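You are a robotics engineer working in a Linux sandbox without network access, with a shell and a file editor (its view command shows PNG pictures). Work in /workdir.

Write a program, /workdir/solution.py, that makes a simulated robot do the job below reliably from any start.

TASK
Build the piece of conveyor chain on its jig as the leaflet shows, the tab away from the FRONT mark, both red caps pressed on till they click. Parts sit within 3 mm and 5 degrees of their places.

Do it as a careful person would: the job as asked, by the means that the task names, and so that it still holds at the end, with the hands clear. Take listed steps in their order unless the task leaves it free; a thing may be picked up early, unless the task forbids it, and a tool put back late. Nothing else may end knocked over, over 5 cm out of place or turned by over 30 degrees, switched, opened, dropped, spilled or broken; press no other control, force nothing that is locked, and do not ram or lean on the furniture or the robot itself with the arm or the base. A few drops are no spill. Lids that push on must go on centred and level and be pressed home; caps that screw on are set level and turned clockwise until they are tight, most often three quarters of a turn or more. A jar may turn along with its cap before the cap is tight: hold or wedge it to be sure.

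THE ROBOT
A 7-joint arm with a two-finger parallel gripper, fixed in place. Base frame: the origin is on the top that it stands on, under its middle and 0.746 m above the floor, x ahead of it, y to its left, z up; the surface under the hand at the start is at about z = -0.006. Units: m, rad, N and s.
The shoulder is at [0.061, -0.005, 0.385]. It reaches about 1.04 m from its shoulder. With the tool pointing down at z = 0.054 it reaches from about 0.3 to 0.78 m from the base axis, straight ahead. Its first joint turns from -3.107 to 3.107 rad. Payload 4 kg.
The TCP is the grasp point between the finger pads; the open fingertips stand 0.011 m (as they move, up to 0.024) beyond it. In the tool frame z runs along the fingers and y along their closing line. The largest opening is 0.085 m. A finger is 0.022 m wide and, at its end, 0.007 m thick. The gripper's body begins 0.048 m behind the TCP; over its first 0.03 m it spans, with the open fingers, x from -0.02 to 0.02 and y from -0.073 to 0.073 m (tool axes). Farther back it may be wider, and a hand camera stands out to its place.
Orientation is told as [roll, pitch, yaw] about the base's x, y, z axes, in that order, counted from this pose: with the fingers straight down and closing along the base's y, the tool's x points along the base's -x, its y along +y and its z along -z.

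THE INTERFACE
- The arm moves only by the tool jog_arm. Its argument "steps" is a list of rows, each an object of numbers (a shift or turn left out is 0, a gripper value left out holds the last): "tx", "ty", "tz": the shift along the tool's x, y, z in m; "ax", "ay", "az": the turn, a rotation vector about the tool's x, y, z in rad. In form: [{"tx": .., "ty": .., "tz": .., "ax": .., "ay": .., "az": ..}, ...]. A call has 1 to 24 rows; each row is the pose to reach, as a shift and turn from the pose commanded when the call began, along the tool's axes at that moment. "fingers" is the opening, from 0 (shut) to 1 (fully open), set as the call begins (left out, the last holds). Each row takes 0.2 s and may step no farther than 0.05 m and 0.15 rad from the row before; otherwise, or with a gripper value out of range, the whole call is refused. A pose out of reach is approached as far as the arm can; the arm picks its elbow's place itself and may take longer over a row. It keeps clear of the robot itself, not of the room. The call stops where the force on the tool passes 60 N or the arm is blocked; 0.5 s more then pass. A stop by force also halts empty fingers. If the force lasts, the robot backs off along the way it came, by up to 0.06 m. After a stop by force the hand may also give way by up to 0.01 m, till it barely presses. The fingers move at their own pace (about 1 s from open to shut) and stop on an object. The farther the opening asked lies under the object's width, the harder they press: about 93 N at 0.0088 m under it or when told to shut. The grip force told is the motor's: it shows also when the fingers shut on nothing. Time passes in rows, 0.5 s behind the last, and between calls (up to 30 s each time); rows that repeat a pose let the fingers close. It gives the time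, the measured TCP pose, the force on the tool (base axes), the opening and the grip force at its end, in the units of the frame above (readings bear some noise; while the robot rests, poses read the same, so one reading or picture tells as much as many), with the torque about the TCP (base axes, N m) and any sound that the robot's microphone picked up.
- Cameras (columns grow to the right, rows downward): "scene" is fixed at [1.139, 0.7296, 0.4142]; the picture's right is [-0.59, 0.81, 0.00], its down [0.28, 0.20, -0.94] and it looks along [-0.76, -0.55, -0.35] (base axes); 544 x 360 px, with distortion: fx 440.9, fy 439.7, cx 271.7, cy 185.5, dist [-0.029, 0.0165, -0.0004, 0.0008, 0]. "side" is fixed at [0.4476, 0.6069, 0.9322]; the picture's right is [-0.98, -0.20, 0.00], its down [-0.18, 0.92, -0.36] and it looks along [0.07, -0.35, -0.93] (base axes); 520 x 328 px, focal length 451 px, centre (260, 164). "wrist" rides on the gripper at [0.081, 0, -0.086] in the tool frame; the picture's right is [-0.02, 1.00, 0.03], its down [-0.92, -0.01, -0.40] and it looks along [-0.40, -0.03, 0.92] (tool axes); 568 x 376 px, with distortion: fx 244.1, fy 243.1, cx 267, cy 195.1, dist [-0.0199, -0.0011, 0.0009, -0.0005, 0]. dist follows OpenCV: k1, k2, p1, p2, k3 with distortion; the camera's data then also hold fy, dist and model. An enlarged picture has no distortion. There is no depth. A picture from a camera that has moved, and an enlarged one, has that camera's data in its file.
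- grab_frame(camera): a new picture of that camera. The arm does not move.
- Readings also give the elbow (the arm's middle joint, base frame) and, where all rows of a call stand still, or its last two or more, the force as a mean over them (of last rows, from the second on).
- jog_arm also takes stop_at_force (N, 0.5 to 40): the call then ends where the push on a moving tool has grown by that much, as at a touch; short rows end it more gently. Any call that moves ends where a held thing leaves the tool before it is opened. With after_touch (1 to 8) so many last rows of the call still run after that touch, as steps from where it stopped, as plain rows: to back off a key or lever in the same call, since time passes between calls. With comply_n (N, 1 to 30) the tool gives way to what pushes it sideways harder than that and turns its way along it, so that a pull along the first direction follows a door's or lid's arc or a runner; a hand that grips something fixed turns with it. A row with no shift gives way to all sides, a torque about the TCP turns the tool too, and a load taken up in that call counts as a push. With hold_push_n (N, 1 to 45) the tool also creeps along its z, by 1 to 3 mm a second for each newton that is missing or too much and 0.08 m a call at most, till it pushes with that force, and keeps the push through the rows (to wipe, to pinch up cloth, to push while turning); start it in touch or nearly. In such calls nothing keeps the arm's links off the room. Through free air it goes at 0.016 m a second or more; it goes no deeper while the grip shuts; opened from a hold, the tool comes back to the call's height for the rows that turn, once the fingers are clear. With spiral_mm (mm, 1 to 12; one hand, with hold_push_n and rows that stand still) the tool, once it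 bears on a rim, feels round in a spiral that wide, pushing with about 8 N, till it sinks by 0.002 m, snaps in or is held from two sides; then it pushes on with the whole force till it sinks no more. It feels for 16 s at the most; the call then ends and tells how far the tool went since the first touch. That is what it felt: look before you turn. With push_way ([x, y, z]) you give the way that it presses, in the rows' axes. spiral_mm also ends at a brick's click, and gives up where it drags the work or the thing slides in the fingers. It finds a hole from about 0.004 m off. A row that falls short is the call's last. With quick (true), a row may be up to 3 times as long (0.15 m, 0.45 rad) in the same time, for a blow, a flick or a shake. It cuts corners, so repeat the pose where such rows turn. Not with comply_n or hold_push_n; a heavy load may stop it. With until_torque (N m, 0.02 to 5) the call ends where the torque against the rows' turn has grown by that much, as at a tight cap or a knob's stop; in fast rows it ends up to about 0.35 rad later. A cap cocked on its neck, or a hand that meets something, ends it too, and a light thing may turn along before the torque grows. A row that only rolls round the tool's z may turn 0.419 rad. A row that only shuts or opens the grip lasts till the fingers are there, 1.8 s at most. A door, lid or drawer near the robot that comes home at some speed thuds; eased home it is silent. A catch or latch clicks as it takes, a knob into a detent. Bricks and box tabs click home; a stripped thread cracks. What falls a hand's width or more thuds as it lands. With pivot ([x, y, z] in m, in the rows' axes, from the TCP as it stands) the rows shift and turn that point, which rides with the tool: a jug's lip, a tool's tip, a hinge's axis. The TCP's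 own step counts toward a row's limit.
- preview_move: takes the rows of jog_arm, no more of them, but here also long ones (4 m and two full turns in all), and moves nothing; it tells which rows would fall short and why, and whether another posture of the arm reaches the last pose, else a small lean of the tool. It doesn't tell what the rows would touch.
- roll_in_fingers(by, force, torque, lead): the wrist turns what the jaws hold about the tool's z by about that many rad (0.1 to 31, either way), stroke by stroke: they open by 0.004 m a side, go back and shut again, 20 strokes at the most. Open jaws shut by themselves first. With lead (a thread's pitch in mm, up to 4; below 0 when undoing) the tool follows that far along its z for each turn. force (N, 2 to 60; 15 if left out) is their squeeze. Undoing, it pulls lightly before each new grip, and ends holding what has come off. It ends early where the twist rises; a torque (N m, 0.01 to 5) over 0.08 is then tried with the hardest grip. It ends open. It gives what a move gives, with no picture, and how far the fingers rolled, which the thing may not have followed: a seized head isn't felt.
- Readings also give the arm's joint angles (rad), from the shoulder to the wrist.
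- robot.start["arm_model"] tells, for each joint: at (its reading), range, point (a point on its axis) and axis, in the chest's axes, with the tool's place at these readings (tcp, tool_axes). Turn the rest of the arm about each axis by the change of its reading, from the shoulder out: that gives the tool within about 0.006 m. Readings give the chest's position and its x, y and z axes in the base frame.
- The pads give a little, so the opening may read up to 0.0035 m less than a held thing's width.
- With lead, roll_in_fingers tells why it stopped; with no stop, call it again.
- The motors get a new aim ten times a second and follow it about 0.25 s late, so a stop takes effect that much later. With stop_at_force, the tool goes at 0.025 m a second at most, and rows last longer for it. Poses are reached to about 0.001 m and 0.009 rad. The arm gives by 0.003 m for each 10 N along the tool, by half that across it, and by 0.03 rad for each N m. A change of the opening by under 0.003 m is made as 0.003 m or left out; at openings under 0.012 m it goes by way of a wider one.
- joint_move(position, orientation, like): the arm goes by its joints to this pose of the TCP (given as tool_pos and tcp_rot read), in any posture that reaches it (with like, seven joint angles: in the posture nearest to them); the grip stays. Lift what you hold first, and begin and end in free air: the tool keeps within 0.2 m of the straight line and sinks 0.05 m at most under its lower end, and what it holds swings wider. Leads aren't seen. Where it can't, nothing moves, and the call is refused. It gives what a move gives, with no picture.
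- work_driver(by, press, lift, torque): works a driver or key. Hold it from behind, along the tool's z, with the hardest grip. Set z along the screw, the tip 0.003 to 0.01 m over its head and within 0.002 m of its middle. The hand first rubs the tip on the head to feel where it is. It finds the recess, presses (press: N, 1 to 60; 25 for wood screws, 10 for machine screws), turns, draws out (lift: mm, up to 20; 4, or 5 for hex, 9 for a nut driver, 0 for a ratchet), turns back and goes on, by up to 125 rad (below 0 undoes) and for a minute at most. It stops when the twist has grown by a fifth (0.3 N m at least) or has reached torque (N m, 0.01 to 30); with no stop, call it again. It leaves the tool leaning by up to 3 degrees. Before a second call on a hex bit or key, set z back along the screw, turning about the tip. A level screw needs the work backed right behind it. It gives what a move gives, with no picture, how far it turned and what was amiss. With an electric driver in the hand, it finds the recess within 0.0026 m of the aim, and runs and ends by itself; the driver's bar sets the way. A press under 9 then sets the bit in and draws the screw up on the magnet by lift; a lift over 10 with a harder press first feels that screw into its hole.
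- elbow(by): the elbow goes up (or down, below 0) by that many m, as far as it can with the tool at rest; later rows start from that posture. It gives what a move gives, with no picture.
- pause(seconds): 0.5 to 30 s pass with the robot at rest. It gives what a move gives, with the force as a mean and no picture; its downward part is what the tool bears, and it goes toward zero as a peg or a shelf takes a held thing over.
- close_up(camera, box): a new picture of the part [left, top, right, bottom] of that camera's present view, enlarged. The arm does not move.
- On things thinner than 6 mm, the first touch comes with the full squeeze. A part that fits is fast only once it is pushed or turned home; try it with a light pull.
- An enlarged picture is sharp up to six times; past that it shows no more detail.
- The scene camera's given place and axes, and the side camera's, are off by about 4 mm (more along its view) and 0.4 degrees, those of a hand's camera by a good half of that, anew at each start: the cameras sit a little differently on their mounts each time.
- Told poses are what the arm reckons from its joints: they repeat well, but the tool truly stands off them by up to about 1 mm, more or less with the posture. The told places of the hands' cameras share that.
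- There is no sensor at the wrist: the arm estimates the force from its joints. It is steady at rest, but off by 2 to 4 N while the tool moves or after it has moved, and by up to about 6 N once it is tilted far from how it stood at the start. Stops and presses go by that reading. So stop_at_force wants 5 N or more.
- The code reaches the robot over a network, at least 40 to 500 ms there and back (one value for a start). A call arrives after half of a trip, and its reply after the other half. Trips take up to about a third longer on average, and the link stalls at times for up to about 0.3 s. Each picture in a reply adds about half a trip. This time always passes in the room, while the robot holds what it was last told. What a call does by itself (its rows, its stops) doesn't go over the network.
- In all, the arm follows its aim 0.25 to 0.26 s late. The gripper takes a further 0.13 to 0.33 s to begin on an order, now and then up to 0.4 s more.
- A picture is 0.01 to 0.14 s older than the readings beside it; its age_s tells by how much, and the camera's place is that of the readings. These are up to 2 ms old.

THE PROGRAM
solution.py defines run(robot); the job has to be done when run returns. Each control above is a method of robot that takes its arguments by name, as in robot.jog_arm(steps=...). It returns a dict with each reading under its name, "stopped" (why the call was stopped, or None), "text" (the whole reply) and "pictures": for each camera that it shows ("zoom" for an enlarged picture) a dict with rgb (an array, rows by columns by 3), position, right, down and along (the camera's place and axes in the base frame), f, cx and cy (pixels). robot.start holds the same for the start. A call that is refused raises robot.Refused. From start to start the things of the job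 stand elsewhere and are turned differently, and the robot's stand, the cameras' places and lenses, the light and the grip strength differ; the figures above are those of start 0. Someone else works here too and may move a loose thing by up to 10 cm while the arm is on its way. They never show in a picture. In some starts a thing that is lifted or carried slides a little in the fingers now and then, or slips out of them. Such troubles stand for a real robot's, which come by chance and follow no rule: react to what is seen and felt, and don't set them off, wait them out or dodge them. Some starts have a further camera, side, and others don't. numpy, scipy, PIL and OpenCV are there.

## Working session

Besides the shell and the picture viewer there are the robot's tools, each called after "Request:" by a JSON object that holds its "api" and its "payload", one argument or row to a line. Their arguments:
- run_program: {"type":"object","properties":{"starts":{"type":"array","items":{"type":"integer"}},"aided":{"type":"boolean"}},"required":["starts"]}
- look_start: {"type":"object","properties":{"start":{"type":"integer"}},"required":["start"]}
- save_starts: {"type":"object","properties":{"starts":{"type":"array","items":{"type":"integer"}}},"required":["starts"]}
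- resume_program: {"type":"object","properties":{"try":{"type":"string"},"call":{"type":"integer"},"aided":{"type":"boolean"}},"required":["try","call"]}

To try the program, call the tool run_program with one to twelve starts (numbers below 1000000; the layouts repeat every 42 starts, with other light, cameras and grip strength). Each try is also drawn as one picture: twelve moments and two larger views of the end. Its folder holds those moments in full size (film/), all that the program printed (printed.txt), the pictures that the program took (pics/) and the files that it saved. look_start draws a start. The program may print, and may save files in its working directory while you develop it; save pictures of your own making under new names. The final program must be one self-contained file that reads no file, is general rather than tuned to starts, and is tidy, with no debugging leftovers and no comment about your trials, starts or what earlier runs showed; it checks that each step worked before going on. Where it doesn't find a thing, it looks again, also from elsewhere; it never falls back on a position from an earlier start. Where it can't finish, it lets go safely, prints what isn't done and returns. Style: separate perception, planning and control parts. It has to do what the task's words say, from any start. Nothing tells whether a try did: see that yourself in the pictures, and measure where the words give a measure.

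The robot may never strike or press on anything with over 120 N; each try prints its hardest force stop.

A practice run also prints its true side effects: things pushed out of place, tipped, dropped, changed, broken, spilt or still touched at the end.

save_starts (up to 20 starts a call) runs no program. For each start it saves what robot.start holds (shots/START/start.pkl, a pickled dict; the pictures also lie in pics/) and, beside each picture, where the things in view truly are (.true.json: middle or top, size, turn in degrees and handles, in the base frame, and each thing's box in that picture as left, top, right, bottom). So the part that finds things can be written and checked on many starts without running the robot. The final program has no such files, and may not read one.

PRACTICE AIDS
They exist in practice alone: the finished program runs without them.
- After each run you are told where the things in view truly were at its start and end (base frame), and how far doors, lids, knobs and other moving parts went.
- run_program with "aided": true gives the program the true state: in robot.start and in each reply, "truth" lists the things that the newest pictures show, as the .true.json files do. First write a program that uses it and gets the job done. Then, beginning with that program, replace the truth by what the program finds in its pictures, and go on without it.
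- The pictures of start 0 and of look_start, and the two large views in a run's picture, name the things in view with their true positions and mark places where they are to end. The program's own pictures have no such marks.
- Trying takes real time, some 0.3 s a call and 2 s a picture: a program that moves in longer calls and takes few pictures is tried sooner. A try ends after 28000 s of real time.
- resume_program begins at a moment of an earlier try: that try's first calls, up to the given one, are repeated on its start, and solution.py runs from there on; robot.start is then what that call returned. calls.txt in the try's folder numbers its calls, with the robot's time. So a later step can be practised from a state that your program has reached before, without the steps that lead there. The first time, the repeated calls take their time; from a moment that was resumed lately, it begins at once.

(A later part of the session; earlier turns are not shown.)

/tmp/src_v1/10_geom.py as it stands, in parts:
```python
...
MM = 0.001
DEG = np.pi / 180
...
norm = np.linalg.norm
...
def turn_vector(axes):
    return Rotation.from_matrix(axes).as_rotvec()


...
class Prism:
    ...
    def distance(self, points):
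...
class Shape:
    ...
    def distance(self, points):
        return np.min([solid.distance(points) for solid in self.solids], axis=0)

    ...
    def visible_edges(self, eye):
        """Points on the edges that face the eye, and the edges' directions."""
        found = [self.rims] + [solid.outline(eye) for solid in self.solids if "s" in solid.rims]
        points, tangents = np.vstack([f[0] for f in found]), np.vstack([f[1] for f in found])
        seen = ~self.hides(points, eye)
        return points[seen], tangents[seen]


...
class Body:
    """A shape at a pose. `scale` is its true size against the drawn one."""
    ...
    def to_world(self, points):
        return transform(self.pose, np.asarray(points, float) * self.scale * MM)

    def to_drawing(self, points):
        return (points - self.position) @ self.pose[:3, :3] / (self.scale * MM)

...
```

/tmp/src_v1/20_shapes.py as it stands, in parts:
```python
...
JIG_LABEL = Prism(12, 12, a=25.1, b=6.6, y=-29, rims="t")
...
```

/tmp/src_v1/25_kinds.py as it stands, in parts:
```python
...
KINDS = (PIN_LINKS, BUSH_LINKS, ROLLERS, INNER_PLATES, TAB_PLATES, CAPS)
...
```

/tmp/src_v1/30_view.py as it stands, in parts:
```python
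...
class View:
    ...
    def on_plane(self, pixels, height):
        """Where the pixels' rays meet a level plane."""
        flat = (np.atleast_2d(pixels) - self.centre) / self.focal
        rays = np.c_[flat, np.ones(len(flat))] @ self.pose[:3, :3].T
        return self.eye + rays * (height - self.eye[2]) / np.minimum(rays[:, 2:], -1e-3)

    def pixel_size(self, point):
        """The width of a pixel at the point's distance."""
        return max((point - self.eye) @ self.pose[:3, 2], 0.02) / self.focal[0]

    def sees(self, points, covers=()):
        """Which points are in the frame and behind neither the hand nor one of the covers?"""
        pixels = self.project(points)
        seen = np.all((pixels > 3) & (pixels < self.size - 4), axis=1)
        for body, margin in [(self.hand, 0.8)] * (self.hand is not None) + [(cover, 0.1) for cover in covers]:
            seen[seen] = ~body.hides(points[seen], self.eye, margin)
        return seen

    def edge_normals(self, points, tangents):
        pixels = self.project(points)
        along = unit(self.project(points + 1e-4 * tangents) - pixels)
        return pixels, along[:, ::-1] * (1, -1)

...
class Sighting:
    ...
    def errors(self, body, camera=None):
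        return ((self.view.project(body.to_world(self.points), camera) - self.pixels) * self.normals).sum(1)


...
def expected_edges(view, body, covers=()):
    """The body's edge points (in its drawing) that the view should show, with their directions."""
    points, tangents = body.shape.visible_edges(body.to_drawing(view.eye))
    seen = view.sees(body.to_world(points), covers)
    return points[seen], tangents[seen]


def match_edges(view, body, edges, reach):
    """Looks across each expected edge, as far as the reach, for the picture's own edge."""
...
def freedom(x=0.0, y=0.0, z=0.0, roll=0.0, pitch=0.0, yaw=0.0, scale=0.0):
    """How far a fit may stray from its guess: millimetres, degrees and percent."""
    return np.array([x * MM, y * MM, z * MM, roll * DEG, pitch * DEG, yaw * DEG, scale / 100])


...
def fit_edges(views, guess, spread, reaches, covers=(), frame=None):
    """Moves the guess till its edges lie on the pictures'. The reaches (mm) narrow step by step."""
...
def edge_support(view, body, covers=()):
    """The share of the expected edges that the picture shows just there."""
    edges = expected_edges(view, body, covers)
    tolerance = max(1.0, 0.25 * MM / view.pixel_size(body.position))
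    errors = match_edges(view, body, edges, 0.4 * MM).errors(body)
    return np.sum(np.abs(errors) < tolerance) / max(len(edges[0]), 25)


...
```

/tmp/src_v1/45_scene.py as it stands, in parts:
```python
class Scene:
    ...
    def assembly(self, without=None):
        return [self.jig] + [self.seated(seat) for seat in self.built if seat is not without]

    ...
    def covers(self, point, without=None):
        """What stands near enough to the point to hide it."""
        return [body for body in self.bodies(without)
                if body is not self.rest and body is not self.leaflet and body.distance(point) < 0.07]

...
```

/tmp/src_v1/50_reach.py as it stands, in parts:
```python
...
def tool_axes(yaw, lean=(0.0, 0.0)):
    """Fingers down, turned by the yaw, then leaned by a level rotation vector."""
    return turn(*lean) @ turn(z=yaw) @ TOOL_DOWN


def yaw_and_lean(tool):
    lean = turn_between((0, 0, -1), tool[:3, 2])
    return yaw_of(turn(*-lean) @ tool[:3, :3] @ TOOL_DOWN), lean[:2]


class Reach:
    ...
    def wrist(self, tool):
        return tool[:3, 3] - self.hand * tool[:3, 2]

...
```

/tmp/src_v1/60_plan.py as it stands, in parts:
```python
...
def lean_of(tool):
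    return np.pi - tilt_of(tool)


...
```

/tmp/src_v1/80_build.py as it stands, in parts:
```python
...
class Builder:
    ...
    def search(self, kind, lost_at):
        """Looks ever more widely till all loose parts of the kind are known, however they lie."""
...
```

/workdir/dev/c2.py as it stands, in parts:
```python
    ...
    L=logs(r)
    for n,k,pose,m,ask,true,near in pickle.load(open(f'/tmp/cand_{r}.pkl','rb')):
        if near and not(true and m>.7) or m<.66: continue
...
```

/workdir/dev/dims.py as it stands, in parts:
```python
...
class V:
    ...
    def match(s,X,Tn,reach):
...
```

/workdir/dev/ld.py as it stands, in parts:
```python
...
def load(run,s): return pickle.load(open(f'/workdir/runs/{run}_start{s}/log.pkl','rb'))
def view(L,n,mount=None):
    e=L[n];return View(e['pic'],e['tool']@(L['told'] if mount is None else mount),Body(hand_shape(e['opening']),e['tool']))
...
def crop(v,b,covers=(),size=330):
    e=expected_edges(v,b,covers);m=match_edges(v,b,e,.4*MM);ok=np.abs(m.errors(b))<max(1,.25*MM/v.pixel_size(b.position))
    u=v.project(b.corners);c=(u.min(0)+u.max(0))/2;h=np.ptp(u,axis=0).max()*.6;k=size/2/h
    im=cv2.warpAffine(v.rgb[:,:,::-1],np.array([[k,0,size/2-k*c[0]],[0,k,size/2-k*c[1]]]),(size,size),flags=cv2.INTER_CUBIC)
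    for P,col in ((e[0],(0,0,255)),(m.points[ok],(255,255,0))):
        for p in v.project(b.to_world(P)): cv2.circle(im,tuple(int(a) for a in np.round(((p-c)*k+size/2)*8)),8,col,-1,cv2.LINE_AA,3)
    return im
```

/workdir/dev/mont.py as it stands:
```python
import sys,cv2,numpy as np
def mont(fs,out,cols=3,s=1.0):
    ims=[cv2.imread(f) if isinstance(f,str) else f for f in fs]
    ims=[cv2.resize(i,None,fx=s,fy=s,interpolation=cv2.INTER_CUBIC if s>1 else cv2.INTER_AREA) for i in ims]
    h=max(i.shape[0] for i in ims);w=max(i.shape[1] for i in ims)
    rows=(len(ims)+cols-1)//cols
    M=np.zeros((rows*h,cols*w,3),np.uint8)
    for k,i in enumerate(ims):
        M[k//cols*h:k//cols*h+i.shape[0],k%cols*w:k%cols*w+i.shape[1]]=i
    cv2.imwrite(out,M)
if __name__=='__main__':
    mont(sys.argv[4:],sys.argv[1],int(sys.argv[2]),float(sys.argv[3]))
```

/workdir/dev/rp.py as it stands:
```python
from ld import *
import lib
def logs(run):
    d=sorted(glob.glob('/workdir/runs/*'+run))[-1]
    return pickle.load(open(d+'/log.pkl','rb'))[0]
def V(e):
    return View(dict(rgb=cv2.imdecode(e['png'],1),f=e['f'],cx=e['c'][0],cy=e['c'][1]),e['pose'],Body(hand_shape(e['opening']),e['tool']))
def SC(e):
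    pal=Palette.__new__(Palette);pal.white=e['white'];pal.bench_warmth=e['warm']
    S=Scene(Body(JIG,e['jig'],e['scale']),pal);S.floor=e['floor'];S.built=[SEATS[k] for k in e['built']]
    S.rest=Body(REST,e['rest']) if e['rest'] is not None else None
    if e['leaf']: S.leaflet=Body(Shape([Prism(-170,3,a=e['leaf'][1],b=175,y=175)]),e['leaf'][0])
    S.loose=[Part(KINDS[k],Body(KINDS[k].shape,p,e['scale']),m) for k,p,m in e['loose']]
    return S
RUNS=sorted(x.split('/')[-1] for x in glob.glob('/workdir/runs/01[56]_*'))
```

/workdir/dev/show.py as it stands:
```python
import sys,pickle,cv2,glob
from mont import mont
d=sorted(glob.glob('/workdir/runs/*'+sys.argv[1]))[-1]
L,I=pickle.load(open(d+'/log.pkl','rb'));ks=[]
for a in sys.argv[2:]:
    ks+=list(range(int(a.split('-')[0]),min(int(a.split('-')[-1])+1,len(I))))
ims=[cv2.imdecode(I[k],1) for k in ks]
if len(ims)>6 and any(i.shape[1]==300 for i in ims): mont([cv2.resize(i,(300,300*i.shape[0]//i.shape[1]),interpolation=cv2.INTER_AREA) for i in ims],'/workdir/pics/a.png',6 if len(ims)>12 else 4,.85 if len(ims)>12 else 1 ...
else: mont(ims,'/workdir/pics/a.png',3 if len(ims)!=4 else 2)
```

View /workdir/pics/a.png

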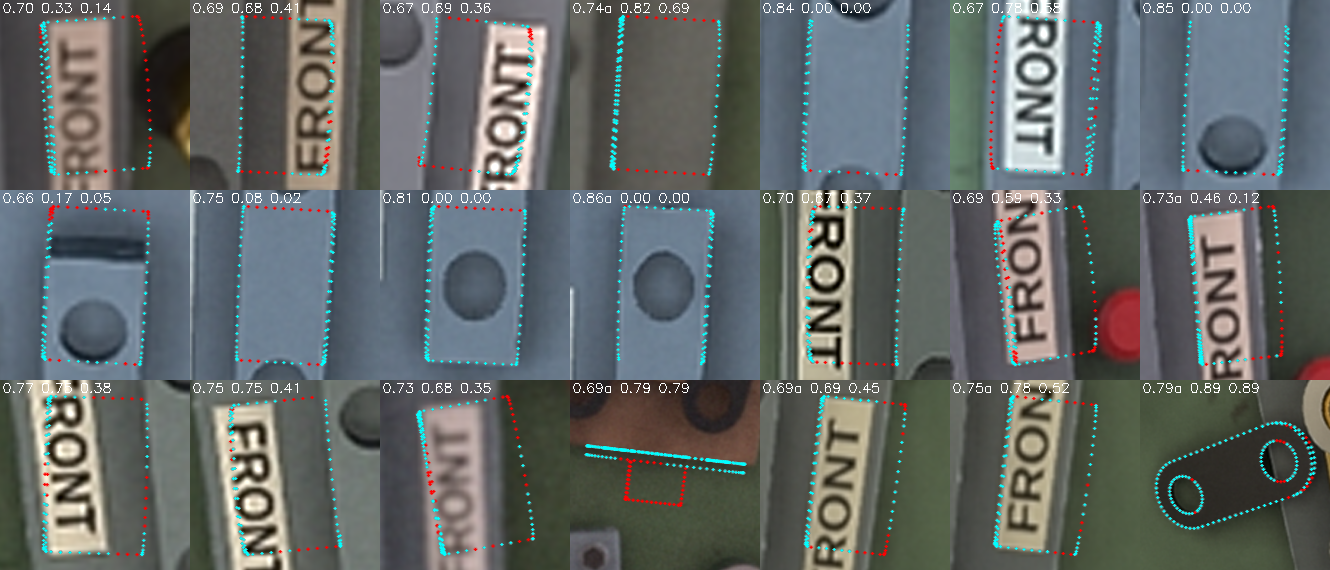

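```bash
cd /workdir/dev; cat > c3.py <<'EOF'
from rp import *
def bal(view,body,covers,discount):
    points,tangents=expected_edges(view,body,covers)
    pixels,normals=view.edge_normals(body.to_world(points),tangents@body.pose[:3,:3].T)
    keep=np.ones(len(points),bool);px=view.pixel_size(body.position)
    for c in covers*discount:
        p,t=c.shape.visible_edges(c.to_drawing(view.eye));u,n=view.edge_normals(c.to_world(p),t@c.pose[:3,:3].T)
        gap=pixels[:,None]-u
        keep&=~((norm(gap,axis=2)<4*MM/px)&(np.abs((gap*n).sum(2))<1+.8*MM/px)&(np.abs(normals@n.T)>.8)).any(1)
    edges=points[keep],tangents[keep];N=normals[keep]
    tol=max(1.0,.25*MM/px);s=match_edges(view,body,edges,.4*MM);M=s.normals[np.abs(s.errors(body))<tol]
    return np.sqrt(max(np.linalg.det(M.T@M),0)/max(np.linalg.det(N.T@N),12**2))
ims=[];T=[];F=[]
for r in RUNS:
    L=logs(r)
    for n,k,pose,m,ask,true,near in pickle.load(open(f'/tmp/cand_{r}.pkl','rb')):
        if near and not(true and m>.7): continue
        e=L[n];v,S=V(e),SC(e);b=Body(KINDS[k].shape,pose,e['scale']);c=S.assembly();f=(m+.1*ask)/edge_support(v,b,c)
        x=(m,bal(v,b,c,0)*f-.1*ask,bal(v,b,c,1)*f-.1*ask);(T if true else F).append(x)
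        if not true and max(x[1:])>.55:
            im=crop(v,b,c,190);cv2.putText(im,'%.2f %.2f %.2f'%x+'a'*ask,(2,12),0,.45,(255,255,255),1);ims.append(im)
mont(ims,'/workdir/pics/a.png',7);print(np.percentile(T,[0,5,25,50],axis=0).round(2),np.percentile(F,[50,75,90,100],axis=0).round(2),len(F))
EOF
python3 c3.py
```

```text
[[0.74 0.72 0.72]
 [0.75 0.74 0.74]
 [0.84 0.84 0.84]
 [0.89 0.87 0.88]] [[0.58 0.53 0.42]
 [0.65 0.58 0.49]
 [0.74 0.65 0.55]
 [0.86 0.83 0.8 ]] 87
```

View /workdir/pics/a.png

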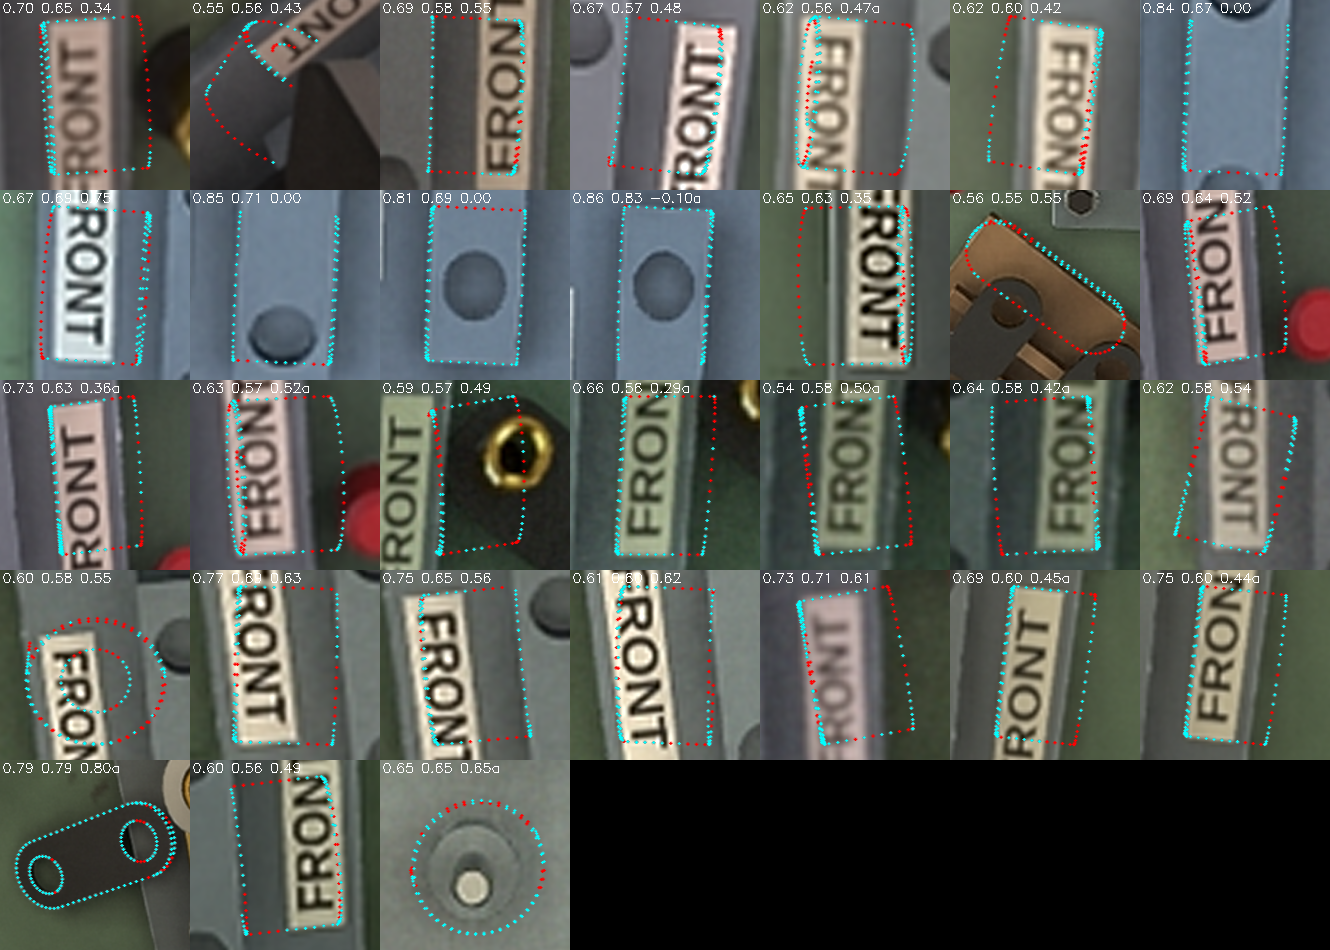

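```bash
cd /workdir/dev; cat > c4.py <<'EOF'
from rp import *
def bal(view,body,covers,faint):
    points,tangents=expected_edges(view,body,covers)
    pixels,normals=view.edge_normals(body.to_world(points),tangents@body.pose[:3,:3].T)
    keep=np.ones(len(points),bool);px=view.pixel_size(body.position)
    for c in covers:
        p,t=c.shape.visible_edges(c.to_drawing(view.eye));u,n=view.edge_normals(c.to_world(p),t@c.pose[:3,:3].T)
        gap=pixels[:,None]-u
        keep&=~((norm(gap,axis=2)<4*MM/px)&(np.abs((gap*n).sum(2))<1+.8*MM/px)&(np.abs(normals@n.T)>.8)).any(1)
    j=covers[0];keep&=JIG_LABEL.distance(j.to_drawing(view.on_plane(pixels,j.to_world((0,0,12))[2])))>1
    edges=points[keep],tangents[keep];N=normals[keep]
    lib.EDGE_FAINT=faint
    tol=max(1.0,.25*MM/px);s=match_edges(view,body,edges,.4*MM);M=s.normals[np.abs(s.errors(body))<tol]
    lib.EDGE_FAINT=.025
    return np.sqrt(max(np.linalg.det(M.T@M),0)/max(np.linalg.det(N.T@N),12**2))
ims=[];T=[];F=[]
for r in RUNS:
    L=logs(r)
    for n,k,pose,m,ask,true,near in pickle.load(open(f'/tmp/cand_{r}.pkl','rb')):
        if near and not(true and m>.7): continue
        e=L[n];v,S=V(e),SC(e);b=Body(KINDS[k].shape,pose,e['scale']);c=S.assembly()
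        x=(m,*[bal(v,b,c,f) for f in (.025,.05,.08)])
        if not true: F.append(x)
        if not true and x[2]>.45:
            im=crop(v,b,c,190);cv2.putText(im,'%.2f %.2f %.2f %.2f'%x+'a'*ask,(2,12),0,.45,(255,255,255),1);ims.append(im)
    for i,e in enumerate(L[:-1]):
        if e['what']!='update' or i>3 and i%3: continue
        v,S=V(e),SC(L[i+1]);c=S.assembly()
        for p in S.loose:
            if p.merit>.76 and v.sees(p.body.corners,c).mean()>.9:
                T.append((p.merit,*[bal(v,p.body,c,f) for f in (.025,.05,.08)],KINDS.index(p.kind)))
T=np.array(T)
mont(ims,'/workdir/pics/a.png',7)
for k in range(6): print(KINDS[k].name,np.percentile(T[T[:,4]==k,1:4],[0,5,50],axis=0).round(2).T.tolist())
print(np.percentile(F,[50,75,90,97],axis=0).round(2).T,len(F))
EOF
python3 c4.py
```

```text
pin link [[0.77, 0.8, 0.91], [0.77, 0.79, 0.91], [0.64, 0.71, 0.89]]
bush link [[0.75, 0.78, 0.88], [0.75, 0.78, 0.88], [0.74, 0.78, 0.88]]
roller [[0.76, 0.81, 0.91], [0.74, 0.79, 0.91], [0.63, 0.75, 0.9]]
inner plate [[0.77, 0.86, 0.95], [0.67, 0.82, 0.95], [0.52, 0.65, 0.78]]
tab plate [[0.82, 0.84, 0.91], [0.81, 0.83, 0.9], [0.8, 0.81, 0.89]]
cap [[0.75, 0.78, 0.87], [0.73, 0.78, 0.85], [0.69, 0.75, 0.84]]
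[[0.58 0.65 0.74 0.82]
 [0.22 0.39 0.5  0.64]
 [0.06 0.14 0.31 0.45]
 [0.   0.06 0.19 0.39]] 87
```

View /workdir/pics/a.png

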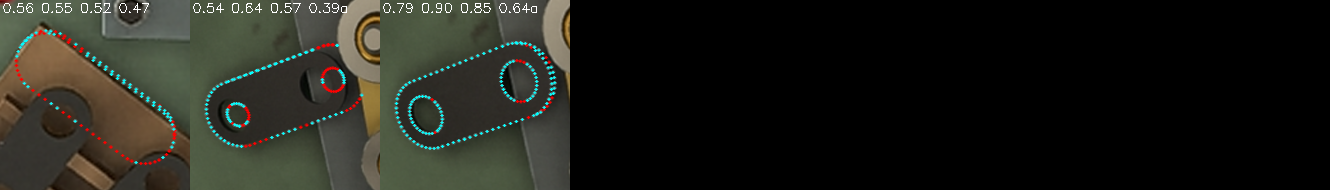

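```bash
cd /workdir; cat > dev/ins.py <<'EOF'
import glob,re,sys,collections
D=collections.defaultdict(list)
for f in sorted(glob.glob('/workdir/runs/'+sys.argv[1]+'_*/trace.txt')):
    sp=0
    for l in open(f):
        if l.startswith('=='): k=re.match(r'== (\D+) ',l)[1];sp=0
        if 'spiral_mm' in l: sp+=1
        if l.startswith('  in '): D[k].append((sp,eval(l[5:])))
import numpy as np
for k,v in D.items():
    s=np.array([x[0] for x in v]);p=np.array([x[1] for x in v])
    print(k,len(v),'spirals',np.bincount(s),'xy',np.percentile(np.hypot(p[:,0],p[:,1]),[50,90,100]).round(1),'z',np.percentile(p[:,2],[0,50,100]).round(1))
EOF
python3 dev/ins.py '01[56]'; grep -A26 "== inner plate" runs/016_start16/trace.txt | grep -v update | cut -c1-150 | head -44; grep -A22 "== tab plate" runs/016_start6/trace.txt | grep -v update | cut -c1-150
```

```text
pin link 15 spirals [15] xy [0.4 0.6 0.6] z [0.1 0.5 0.9]
bush link 30 spirals [30] xy [0.3 0.6 0.6] z [-0.3  0.3  0.8]
roller 57 spirals [56  1] xy [0.4 0.7 2.4] z [-0.7 -0.1  0.6]
inner plate 28 spirals [ 4 23  0  0  0  1] xy [1.  1.7 2.1] z [-1.  -0.2  0.7]
tab plate 14 spirals [13  0  1] xy [0.3 0.6 0.6] z [-0.4  0.2  0.5]
cap 28 spirals [28] xy [0.4 0.8 0.9] z [-0.1  1.2  1.5]
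== inner plate -50  t=437 real 531
  pregrasp #48 0.96 [-0.1, 0.1, 0.4] [0.0, 0.0, 0.1]
  grasp at [0.763, 0.289, 0.034] lean 20 twist 1.0 w 29.9 open 43 held [5.9, -0.0, 28.7] 
  held #49 False 0.98 [0.2, 0.0, -0.4] [-0.0, -0.5, 0.0]
  opening 29.7
  jig #50 0.96 [0.9, -0.3, 0.1] [0.0, 0.0, -0.1]
  held #51 False 0.87 [-0.0, -0.0, 0.0] [-0.0, -0.1, -0.0]
    jog t=498 {'hold_push_n': 10, 'spiral_mm': 3} lag [-1.1, -0.6, 0.1] F [1.0, 0.0, 1.0] open 29.7 stopped in row 4: it sank and bears again, or is h
  in [-1.0, -0.6, 0.3]
  seated #52 0.91 [-0.4, -0.2, -0.5] [0.1, 2.3, 0.3]
== inner plate 50  t=506 real 648
  pregrasp #54 0.96 [-0.5, 0.2, 0.5] [0.0, 0.0, 0.1]
  grasp at [0.813, 0.256, 0.027] lean 37 twist 1.1 w 29.9 open 48 held [9.9, 0.0, 30.3] SKEW
  held #55 False 0.18 [0.4, 0.1, 0.2] [-0.0, 0.0, 0.4]
  held #56 True 0.96 [1.3, -1.5, 1.7] [0.2, 0.4, -5.9]
  opening 30.8
  LAY DOWN
  pregrasp #59 0.89 [-0.4, -0.2, 0.5] [0.0, 0.0, 0.1]
  grasp at [0.538, -0.008, 0.017] lean 0 twist 0.9 w 29.9 open 43 held [0.0, 0.0, 24.0] 
  held #60 False 0.91 [0.1, 0.1, -0.1] [-0.0, -0.1, 0.4]
  opening 29.7
  jig #61 0.46 [0.9, -0.5, 0.0] [0.0, 0.0, -0.1]
  held #62 False 0.87 [0.0, -0.0, -0.0] [0.0, -0.1, 0.0]
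    jog t=619 {'hold_push_n': 10, 'spiral_mm': 3} lag [-2.4, 1.0, 3.5] F [4.0, -3.0, 8.0] open 29.7   
    jog t=642 {'hold_push_n': 10, 'spiral_mm': 3} lag [-5.9, 2.8, 3.8] F [1.0, -6.0, 9.0] open 29.7   
    jog t=665 {'hold_push_n': 10, 'spiral_mm': 3} lag [-2.1, 4.6, 4.0] F [-2.0, -3.0, 8.0] open 29.7   
  RECOVER <run_path>.Trouble: the inner plate does not go on
  LAY DOWN
    jog t=677 {'stop_at_force': 6} lag [1.0, -0.2, 2.0] F [1.0, -1.0, 3.0] open 29.7 stopped in row 10: the force on the tool changed by as much as wa
    jog t=679 {'stop_at_force': 6} lag [0.9, 0.3, 2.0] F [0.0, -1.0, 4.0] open 29.7 stopped in row 3: the force on the tool changed by as much as was 
  pregrasp #65 0.90 [-0.2, -0.0, 0.1] [-0.0, 0.0, -0.0]
  grasp at [0.538, -0.007, 0.016] lean 0 twist 0.3 w 29.9 open 43 held [-0.0, 0.0, 23.7] 
== tab plate 0  t=753 real 983
  pregrasp #77 0.79 [-0.0, -0.2, 0.1] [-0.0, -0.1, -0.0]
  grasp at [0.709, 0.269, 0.035] lean 2 twist 0.2 w 4.1 open 17 held [-2.5, -20.9, 31.8] 
  held #78 False 0.29 [0.3, 0.2, 0.0] [-0.2, 0.1, 1.8]
  held #79 True 0.54 [3.0, 0.0, 5.4] [0.1, -8.3, 2.5]
  opening 4.0
  jig #80 1.00 [0.4, 0.2, 0.0] [0.0, 0.0, -0.0]
  held #81 False 0.44 [-0.3, -0.3, 0.1] [0.2, -0.7, -0.4]
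  held #82 True 0.75 [-1.8, -0.5, 6.9] [-0.1, -3.3, -2.1]
  jig #83 1.00 [0.4, 0.3, 0.0] [0.0, 0.0, -0.0]
  held #84 False 0.75 [-0.1, 0.1, 0.1] [-0.2, 0.1, -0.2]
    jog t=813 {'hold_push_n': 10, 'spiral_mm': 3} lag [-1.4, 0.2, -1.5] F [-0.0, -1.0, 1.0] open 4.0 stopped in row 4: it sank and bears again, or is 
    jog t=814 {'stop_at_force': 15} lag [0.0, 0.1, 11.4] F [-0.0, -2.0, 1.0] open 4.0 stopped in row 5: the force on the tool changed by as much as wa
    jog t=832 {'hold_push_n': 20, 'spiral_mm': 3} lag [-2.4, -0.1, -4.9] F [-2.0, -1.0, 2.0] open 4.0 stopped in row 4: it sank and bears again, or is
  RECOVER <run_path>.Trouble: the tab plate jams on its way down
  LAY DOWN
    jog t=841 {'stop_at_force': 6} lag [-0.1, -0.4, 9.1] F [-0.0, 1.0, -0.0] open 4.0 stopped in row 9: the force on the tool changed by as much as wa
    jog t=843 {'stop_at_force': 6} lag [-0.2, -0.4, 9.1] F [0.0, 1.0, -0.0] open 4.0 stopped in row 4: the force on the tool changed by as much as was
  pregrasp #87 0.89 [0.3, 0.1, 0.5] [0.0, 0.0, 0.0]
  grasp at [0.521, -0.068, 0.028] lean 0 twist -1.9 w 4.1 open 17 held [0.0, -20.9, 32.0] 
```

```bash
cd /workdir/dev; python3 show.py 016_start6 77-84; cp ../pics/a.png ../pics/a6.png; python3 show.py 016_start16 50-52 60-62; python3 -c "
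import cv2,numpy as np
a=cv2.imread('../pics/a6.png');b=cv2.imread('../pics/a.png');b=np.hstack([b[:300],b[300:]]);b=cv2.resize(b,(a.shape[1],200),interpolation=cv2.INTER_AREA);cv2.imwrite('../pics/a.png',np.vstack([a,b]))"
```

```text
(no output)
```

View /workdir/pics/a.png

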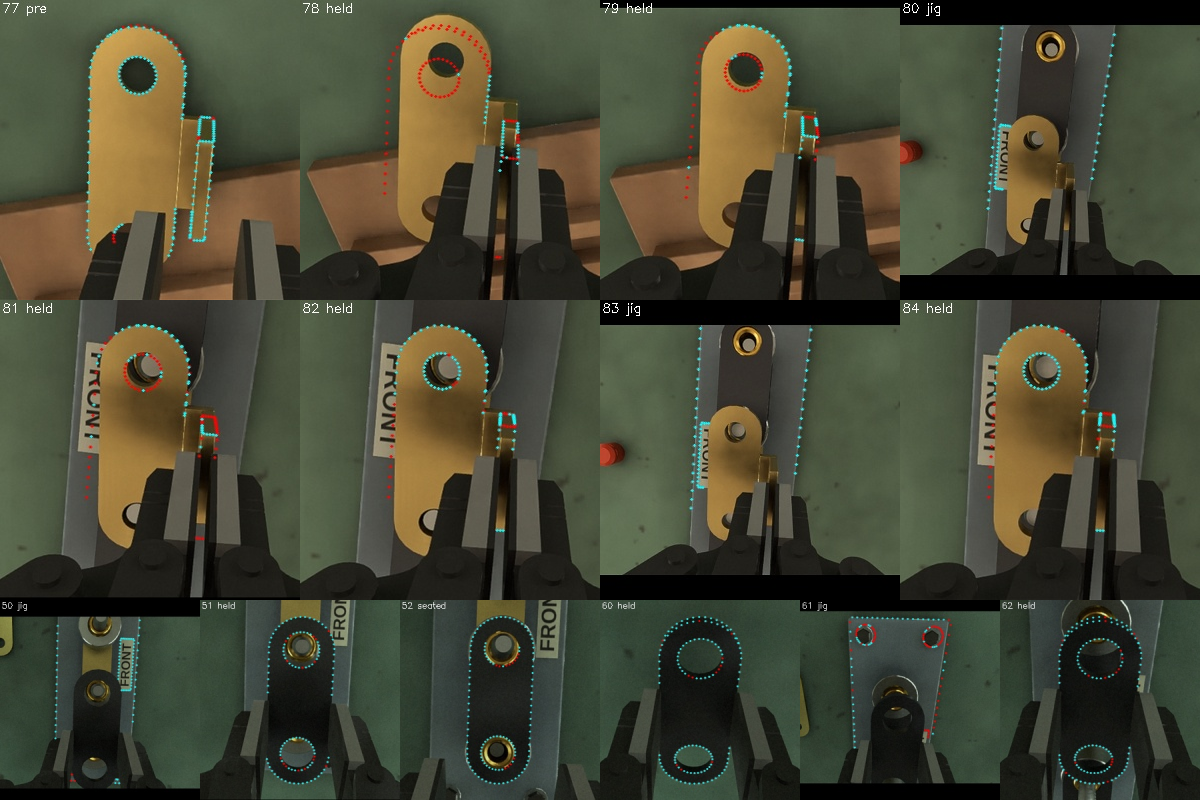

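```bash
cd /workdir/dev; cat > c5.py <<'EOF'
from rp import *
import re,collections
D=collections.defaultdict(list)
for r in RUNS:
    L={e['n']:e for e in logs(r)}
    for l in open(f'/workdir/runs/{r}/trace.txt'):
        if l.startswith('=='): k=re.match(r'== (\D+) ',l)[1];sp=0
        if l.startswith('  held'): e=L[int(re.search(r'#(\d+)',l)[1])]
        if 'spiral_mm' in l: sp+=1
        if l.startswith('  in '):
            p=np.array(eval(l[5:]));R=tool_axes(yaw_and_lean(e['tool'])[0]);D[k].append([*(p@R)[:2],*(p@e['jig'][:3,:3])[:2],sp,e['scale'],lean_of(e['tool'])/DEG])
for k,v in D.items(): v=np.array(v);print(k,'mean',v[:,:4].mean(0).round(2),'sd',v[:,:4].std(0).round(2))
print(np.array(D['inner plate']).round(2)[:,[0,1,4]].reshape(-1,6).tolist())
EOF
python3 c5.py
```

```text
pin link mean [ 0.06 -0.1   0.13 -0.11] sd [0.18 0.32 0.3  0.15]
bush link mean [ 0.13 -0.    0.04 -0.15] sd [0.22 0.25 0.24 0.22]
roller mean [ 0.05  0.02 -0.02 -0.05] sd [0.42 0.32 0.45 0.28]
inner plate mean [-0.52  0.1  -0.22  0.18] sd [0.74 0.6  0.88 0.58]
tab plate mean [ 0.13 -0.04  0.09  0.05] sd [0.28 0.23 0.29 0.23]
cap mean [-0.12  0.05  0.18 -0.01] sd [0.27 0.41 0.39 0.26]
[[-1.23, -1.18, 1.0, -1.79, -0.21, 1.0], [-0.05, -0.36, 1.0, 0.48, 0.24, 0.0], [-1.09, 0.13, 1.0, -0.03, -0.3, 0.0], [-0.66, -0.89, 1.0, -0.69, 0.88, 1.0], [-0.82, 0.36, 1.0, 1.0, 0.06, 1.0], [-0.37, 0.72, 1.0, -0.39, 0.22, 0.0], [-0.65, 1.34, 1.0, 0.07, 0.64, 1.0], [-0.9, 0.07, 1.0, 0.46, 0.66, 1.0], [-1.15, -0.19, 1.0, -1.34, -0.74, 5.0], [-0.58, 0.09, 1.0, -1.19, 0.61, 1.0], [0.3, -0.02, 1.0, -0.2, 0.01, 1.0], [-1.72, -0.1, 1.0, -2.08, -0.13, 1.0], [-0.45, 0.41, 1.0, 0.05, 1.06, 1.0], [0.24, 0.58, 0.0, 0.23, -1.12, 1.0]]
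```

```bash
cd /workdir/dev; cat > c6.py <<'EOF'
from rp import *
X=[]
for r in RUNS:
    L=logs(r)
    for i,e in enumerate(L):
        if e['what']!='jig': continue
        v,S=V(e),SC(e);h=[Body(KINDS[k].shape,p,e['scale']) for k,p in e['hiding']];c=S.assembly()[1:]+h;j=SC(L[i+1]).jig
        s=edge_support(v,j,c);X.append(s)
        if s<.62:
            j2=fit_edges([v],j,freedom(2,2,2,.5,.5,.5),(2,1.2,.7,.5),c);j0=SC(L[0]).jig
            print(r,e['n'],'%.2f -> %.2f'%(s,edge_support(v,j2,c)),((j2.position-j0.position)/MM).round(1),(turn_vector(j2.pose[:3,:3]@j0.pose[:3,:3].T)/DEG).round(2),'prev',((j.position-j0.position)/MM).round(1))
print(np.percentile(X,[0,5,25,50]))
EOF
python3 c6.py
```

```text
015_start14 13 0.61 -> 0.63 [0.1 0.6 0.1] [ 0.01 -0.14  0.1 ] prev [ 0.1  0.6 -0. ]
015_start2 37 0.57 -> 0.62 [-0.9  0.7  0.4] [-0.07 -0.06 -0.21] prev [-0.6  0.5  0.1]
016_start1 13 0.59 -> 0.62 [-0.4  0.3  0.1] [ 0.34 -0.05  0.12] prev [-0.4  0.2 -0. ]
016_start12 25 0.59 -> 0.68 [ 0.3 -0.1  1.6] [ 0.02 -0.16  0.29] prev [ 0.  -0.3  0. ]
016_start15 45 0.58 -> 0.70 [ 0.2 -0.1  0.7] [-0.15 -0.28 -0.09] prev [ 0.1 -0.2  0.1]
016_start16 61 0.46 -> 0.48 [ 1.1 -0.7  1.3] [-0.02  0.03 -0.04] prev [ 0.9 -0.5  0. ]
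016_start18 13 0.60 -> 0.67 [-0.1  0.   0. ] [ 0.46  0.16 -0.08] prev [-0.  -0.1 -0. ]
016_start4 26 0.57 -> 0.62 [0.1 0.7 0.7] [ 0.19 -0.19 -0.03] prev [0.1 0.6 0.1]
016_start4 32 0.60 -> 0.61 [ 0.1 -0.1 -0.2] [-0.06 -0.08  0.28] prev [ 0.1  0.1 -0.1]
016_start4 44 0.52 -> 0.51 [ 0.2  0.2 -0. ] [0.07 0.04 0.1 ] prev [ 0.1  0.2 -0. ]
[0.46341463 0.61041114 0.71825053 0.7717888 ]
```

```bash
cd /workdir; head -3 runs/016_start10/calls.txt | cut -c1-200; grep -n "left the tool" runs/01[56]*/trace.txt | cut -c1-110; awk '{print}' runs/016_start6/calls.txt | grep -E " (59[0-9]|60[0-6])\.[0-9]" | cut -c1-150
```

```text
1 2.2 s jog_arm
2 5.8 s jog_arm
3 5.9 s close_up
runs/015_start14/trace.txt:86:    jog t=438 {} lag [0.2, 0.1, -0.3] F [-0.0, 1.0, -1.0] open 20.4 stopped in r
runs/016_start10/trace.txt:33:    jog t=177 {} lag [0.6, 0.4, 0.1] F [-1.0, 0.0, 2.0] open 55.2 stopped in row
runs/016_start10/trace.txt:62:    jog t=305 {} lag [17.8, 113.9, -15.8] F [-0.0, 1.0, 1.0] open 21.2 stopped i
runs/016_start10/trace.txt:79:    jog t=389 {} lag [0.0, 0.0, 0.5] F [0.0, 0.0, 0.0] open 21.6 stopped in row 
runs/016_start10/trace.txt:97:    jog t=479 {} lag [0.1, -0.9, 0.9] F [-1.0, 1.0, 1.0] open 22.3 stopped in ro
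runs/016_start10/trace.txt:103:    jog t=503 {} lag [-0.0, 0.2, -1.1] F [-0.0, 0.0, 0.0] open 22.8 stopped in 
runs/016_start10/trace.txt:109:    jog t=529 {} lag [0.6, 0.0, 0.1] F [-0.0, -2.0, -1.0] open 20.7 stopped in 
runs/016_start10/trace.txt:154:    jog t=762 {} lag [0.5, -0.2, 0.9] F [-1.0, -0.0, -0.0] open 20.0 stopped in
runs/016_start6/trace.txt:66:    jog t=368 {} lag [-3.0, -14.9, -1.5] F [-1.0, 2.0, -1.0] open 22.9 stopped in
runs/016_start6/trace.txt:96:    jog t=534 {} lag [0.4, 0.6, 0.7] F [-0.0, 0.0, 1.0] open 20.3 stopped in row 
runs/016_start6/trace.txt:104:    jog t=605 {} lag [16.2, 12.4, -0.6] F [2.0, -1.0, 3.0] open 22.0 stopped in 
238 592.6 s jog_arm
239 595.1 s jog_arm
240 597.5 s jog_arm
241 597.9 s close_up
242 600.3 s jog_arm
243 605.1 s jog_arm
244 606.9 s jog_arm
```

```bash
cd /workdir; python3 -c "
import json,glob
d=json.load(open(glob.glob('shots/0/pics/*wrist.true.json')[0]));print({k:v for k,v in d.items() if k!='things'},d['things'][:2])"; cat dev/ed.py build.sh
```

```text
{'time_s': 0.0} [{'name': 'pin link', 'centre': [0.743, 0.2, 0.021], 'size': [0.078, 0.027, 0.053], 'yaw': -159.0, 'tilt': 0, 'foot_top_z': [-0.006, 0.047], 'box': [244, 240, 265, 279]}, {'name': 'bush link', 'centre': [0.743, 0.328, 0.009], 'size': [0.082, 0.031, 0.03], 'yaw': 51.0, 'tilt': 0, 'foot_top_z': [-0.006, 0.024], 'box': [297, 241, 328, 270]}]
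import glob
def sub(f,a,b):
    f=glob.glob(f'/workdir/src/{f}*')[0] if '/' not in f else f
    s=open(f).read();assert a in s,(f,a);open(f,'w').write(s.replace(a,b))
def between(f,a,b,new):
    f=glob.glob(f'/workdir/src/{f}*')[0] if '/' not in f else f
    s=open(f).read();i=s.index(a);j=s.index(b,i+1) if b else len(s);open(f,'w').write(s[:i]+new+s[j:])
#!/bin/bash
# usage: build.sh [tail files]
cd /workdir; cat src/*.py > dev/lib.py; cat src/*.py "$@" > solution.py; python3 -c "import ast;ast.parse(open('solution.py').read())"
```

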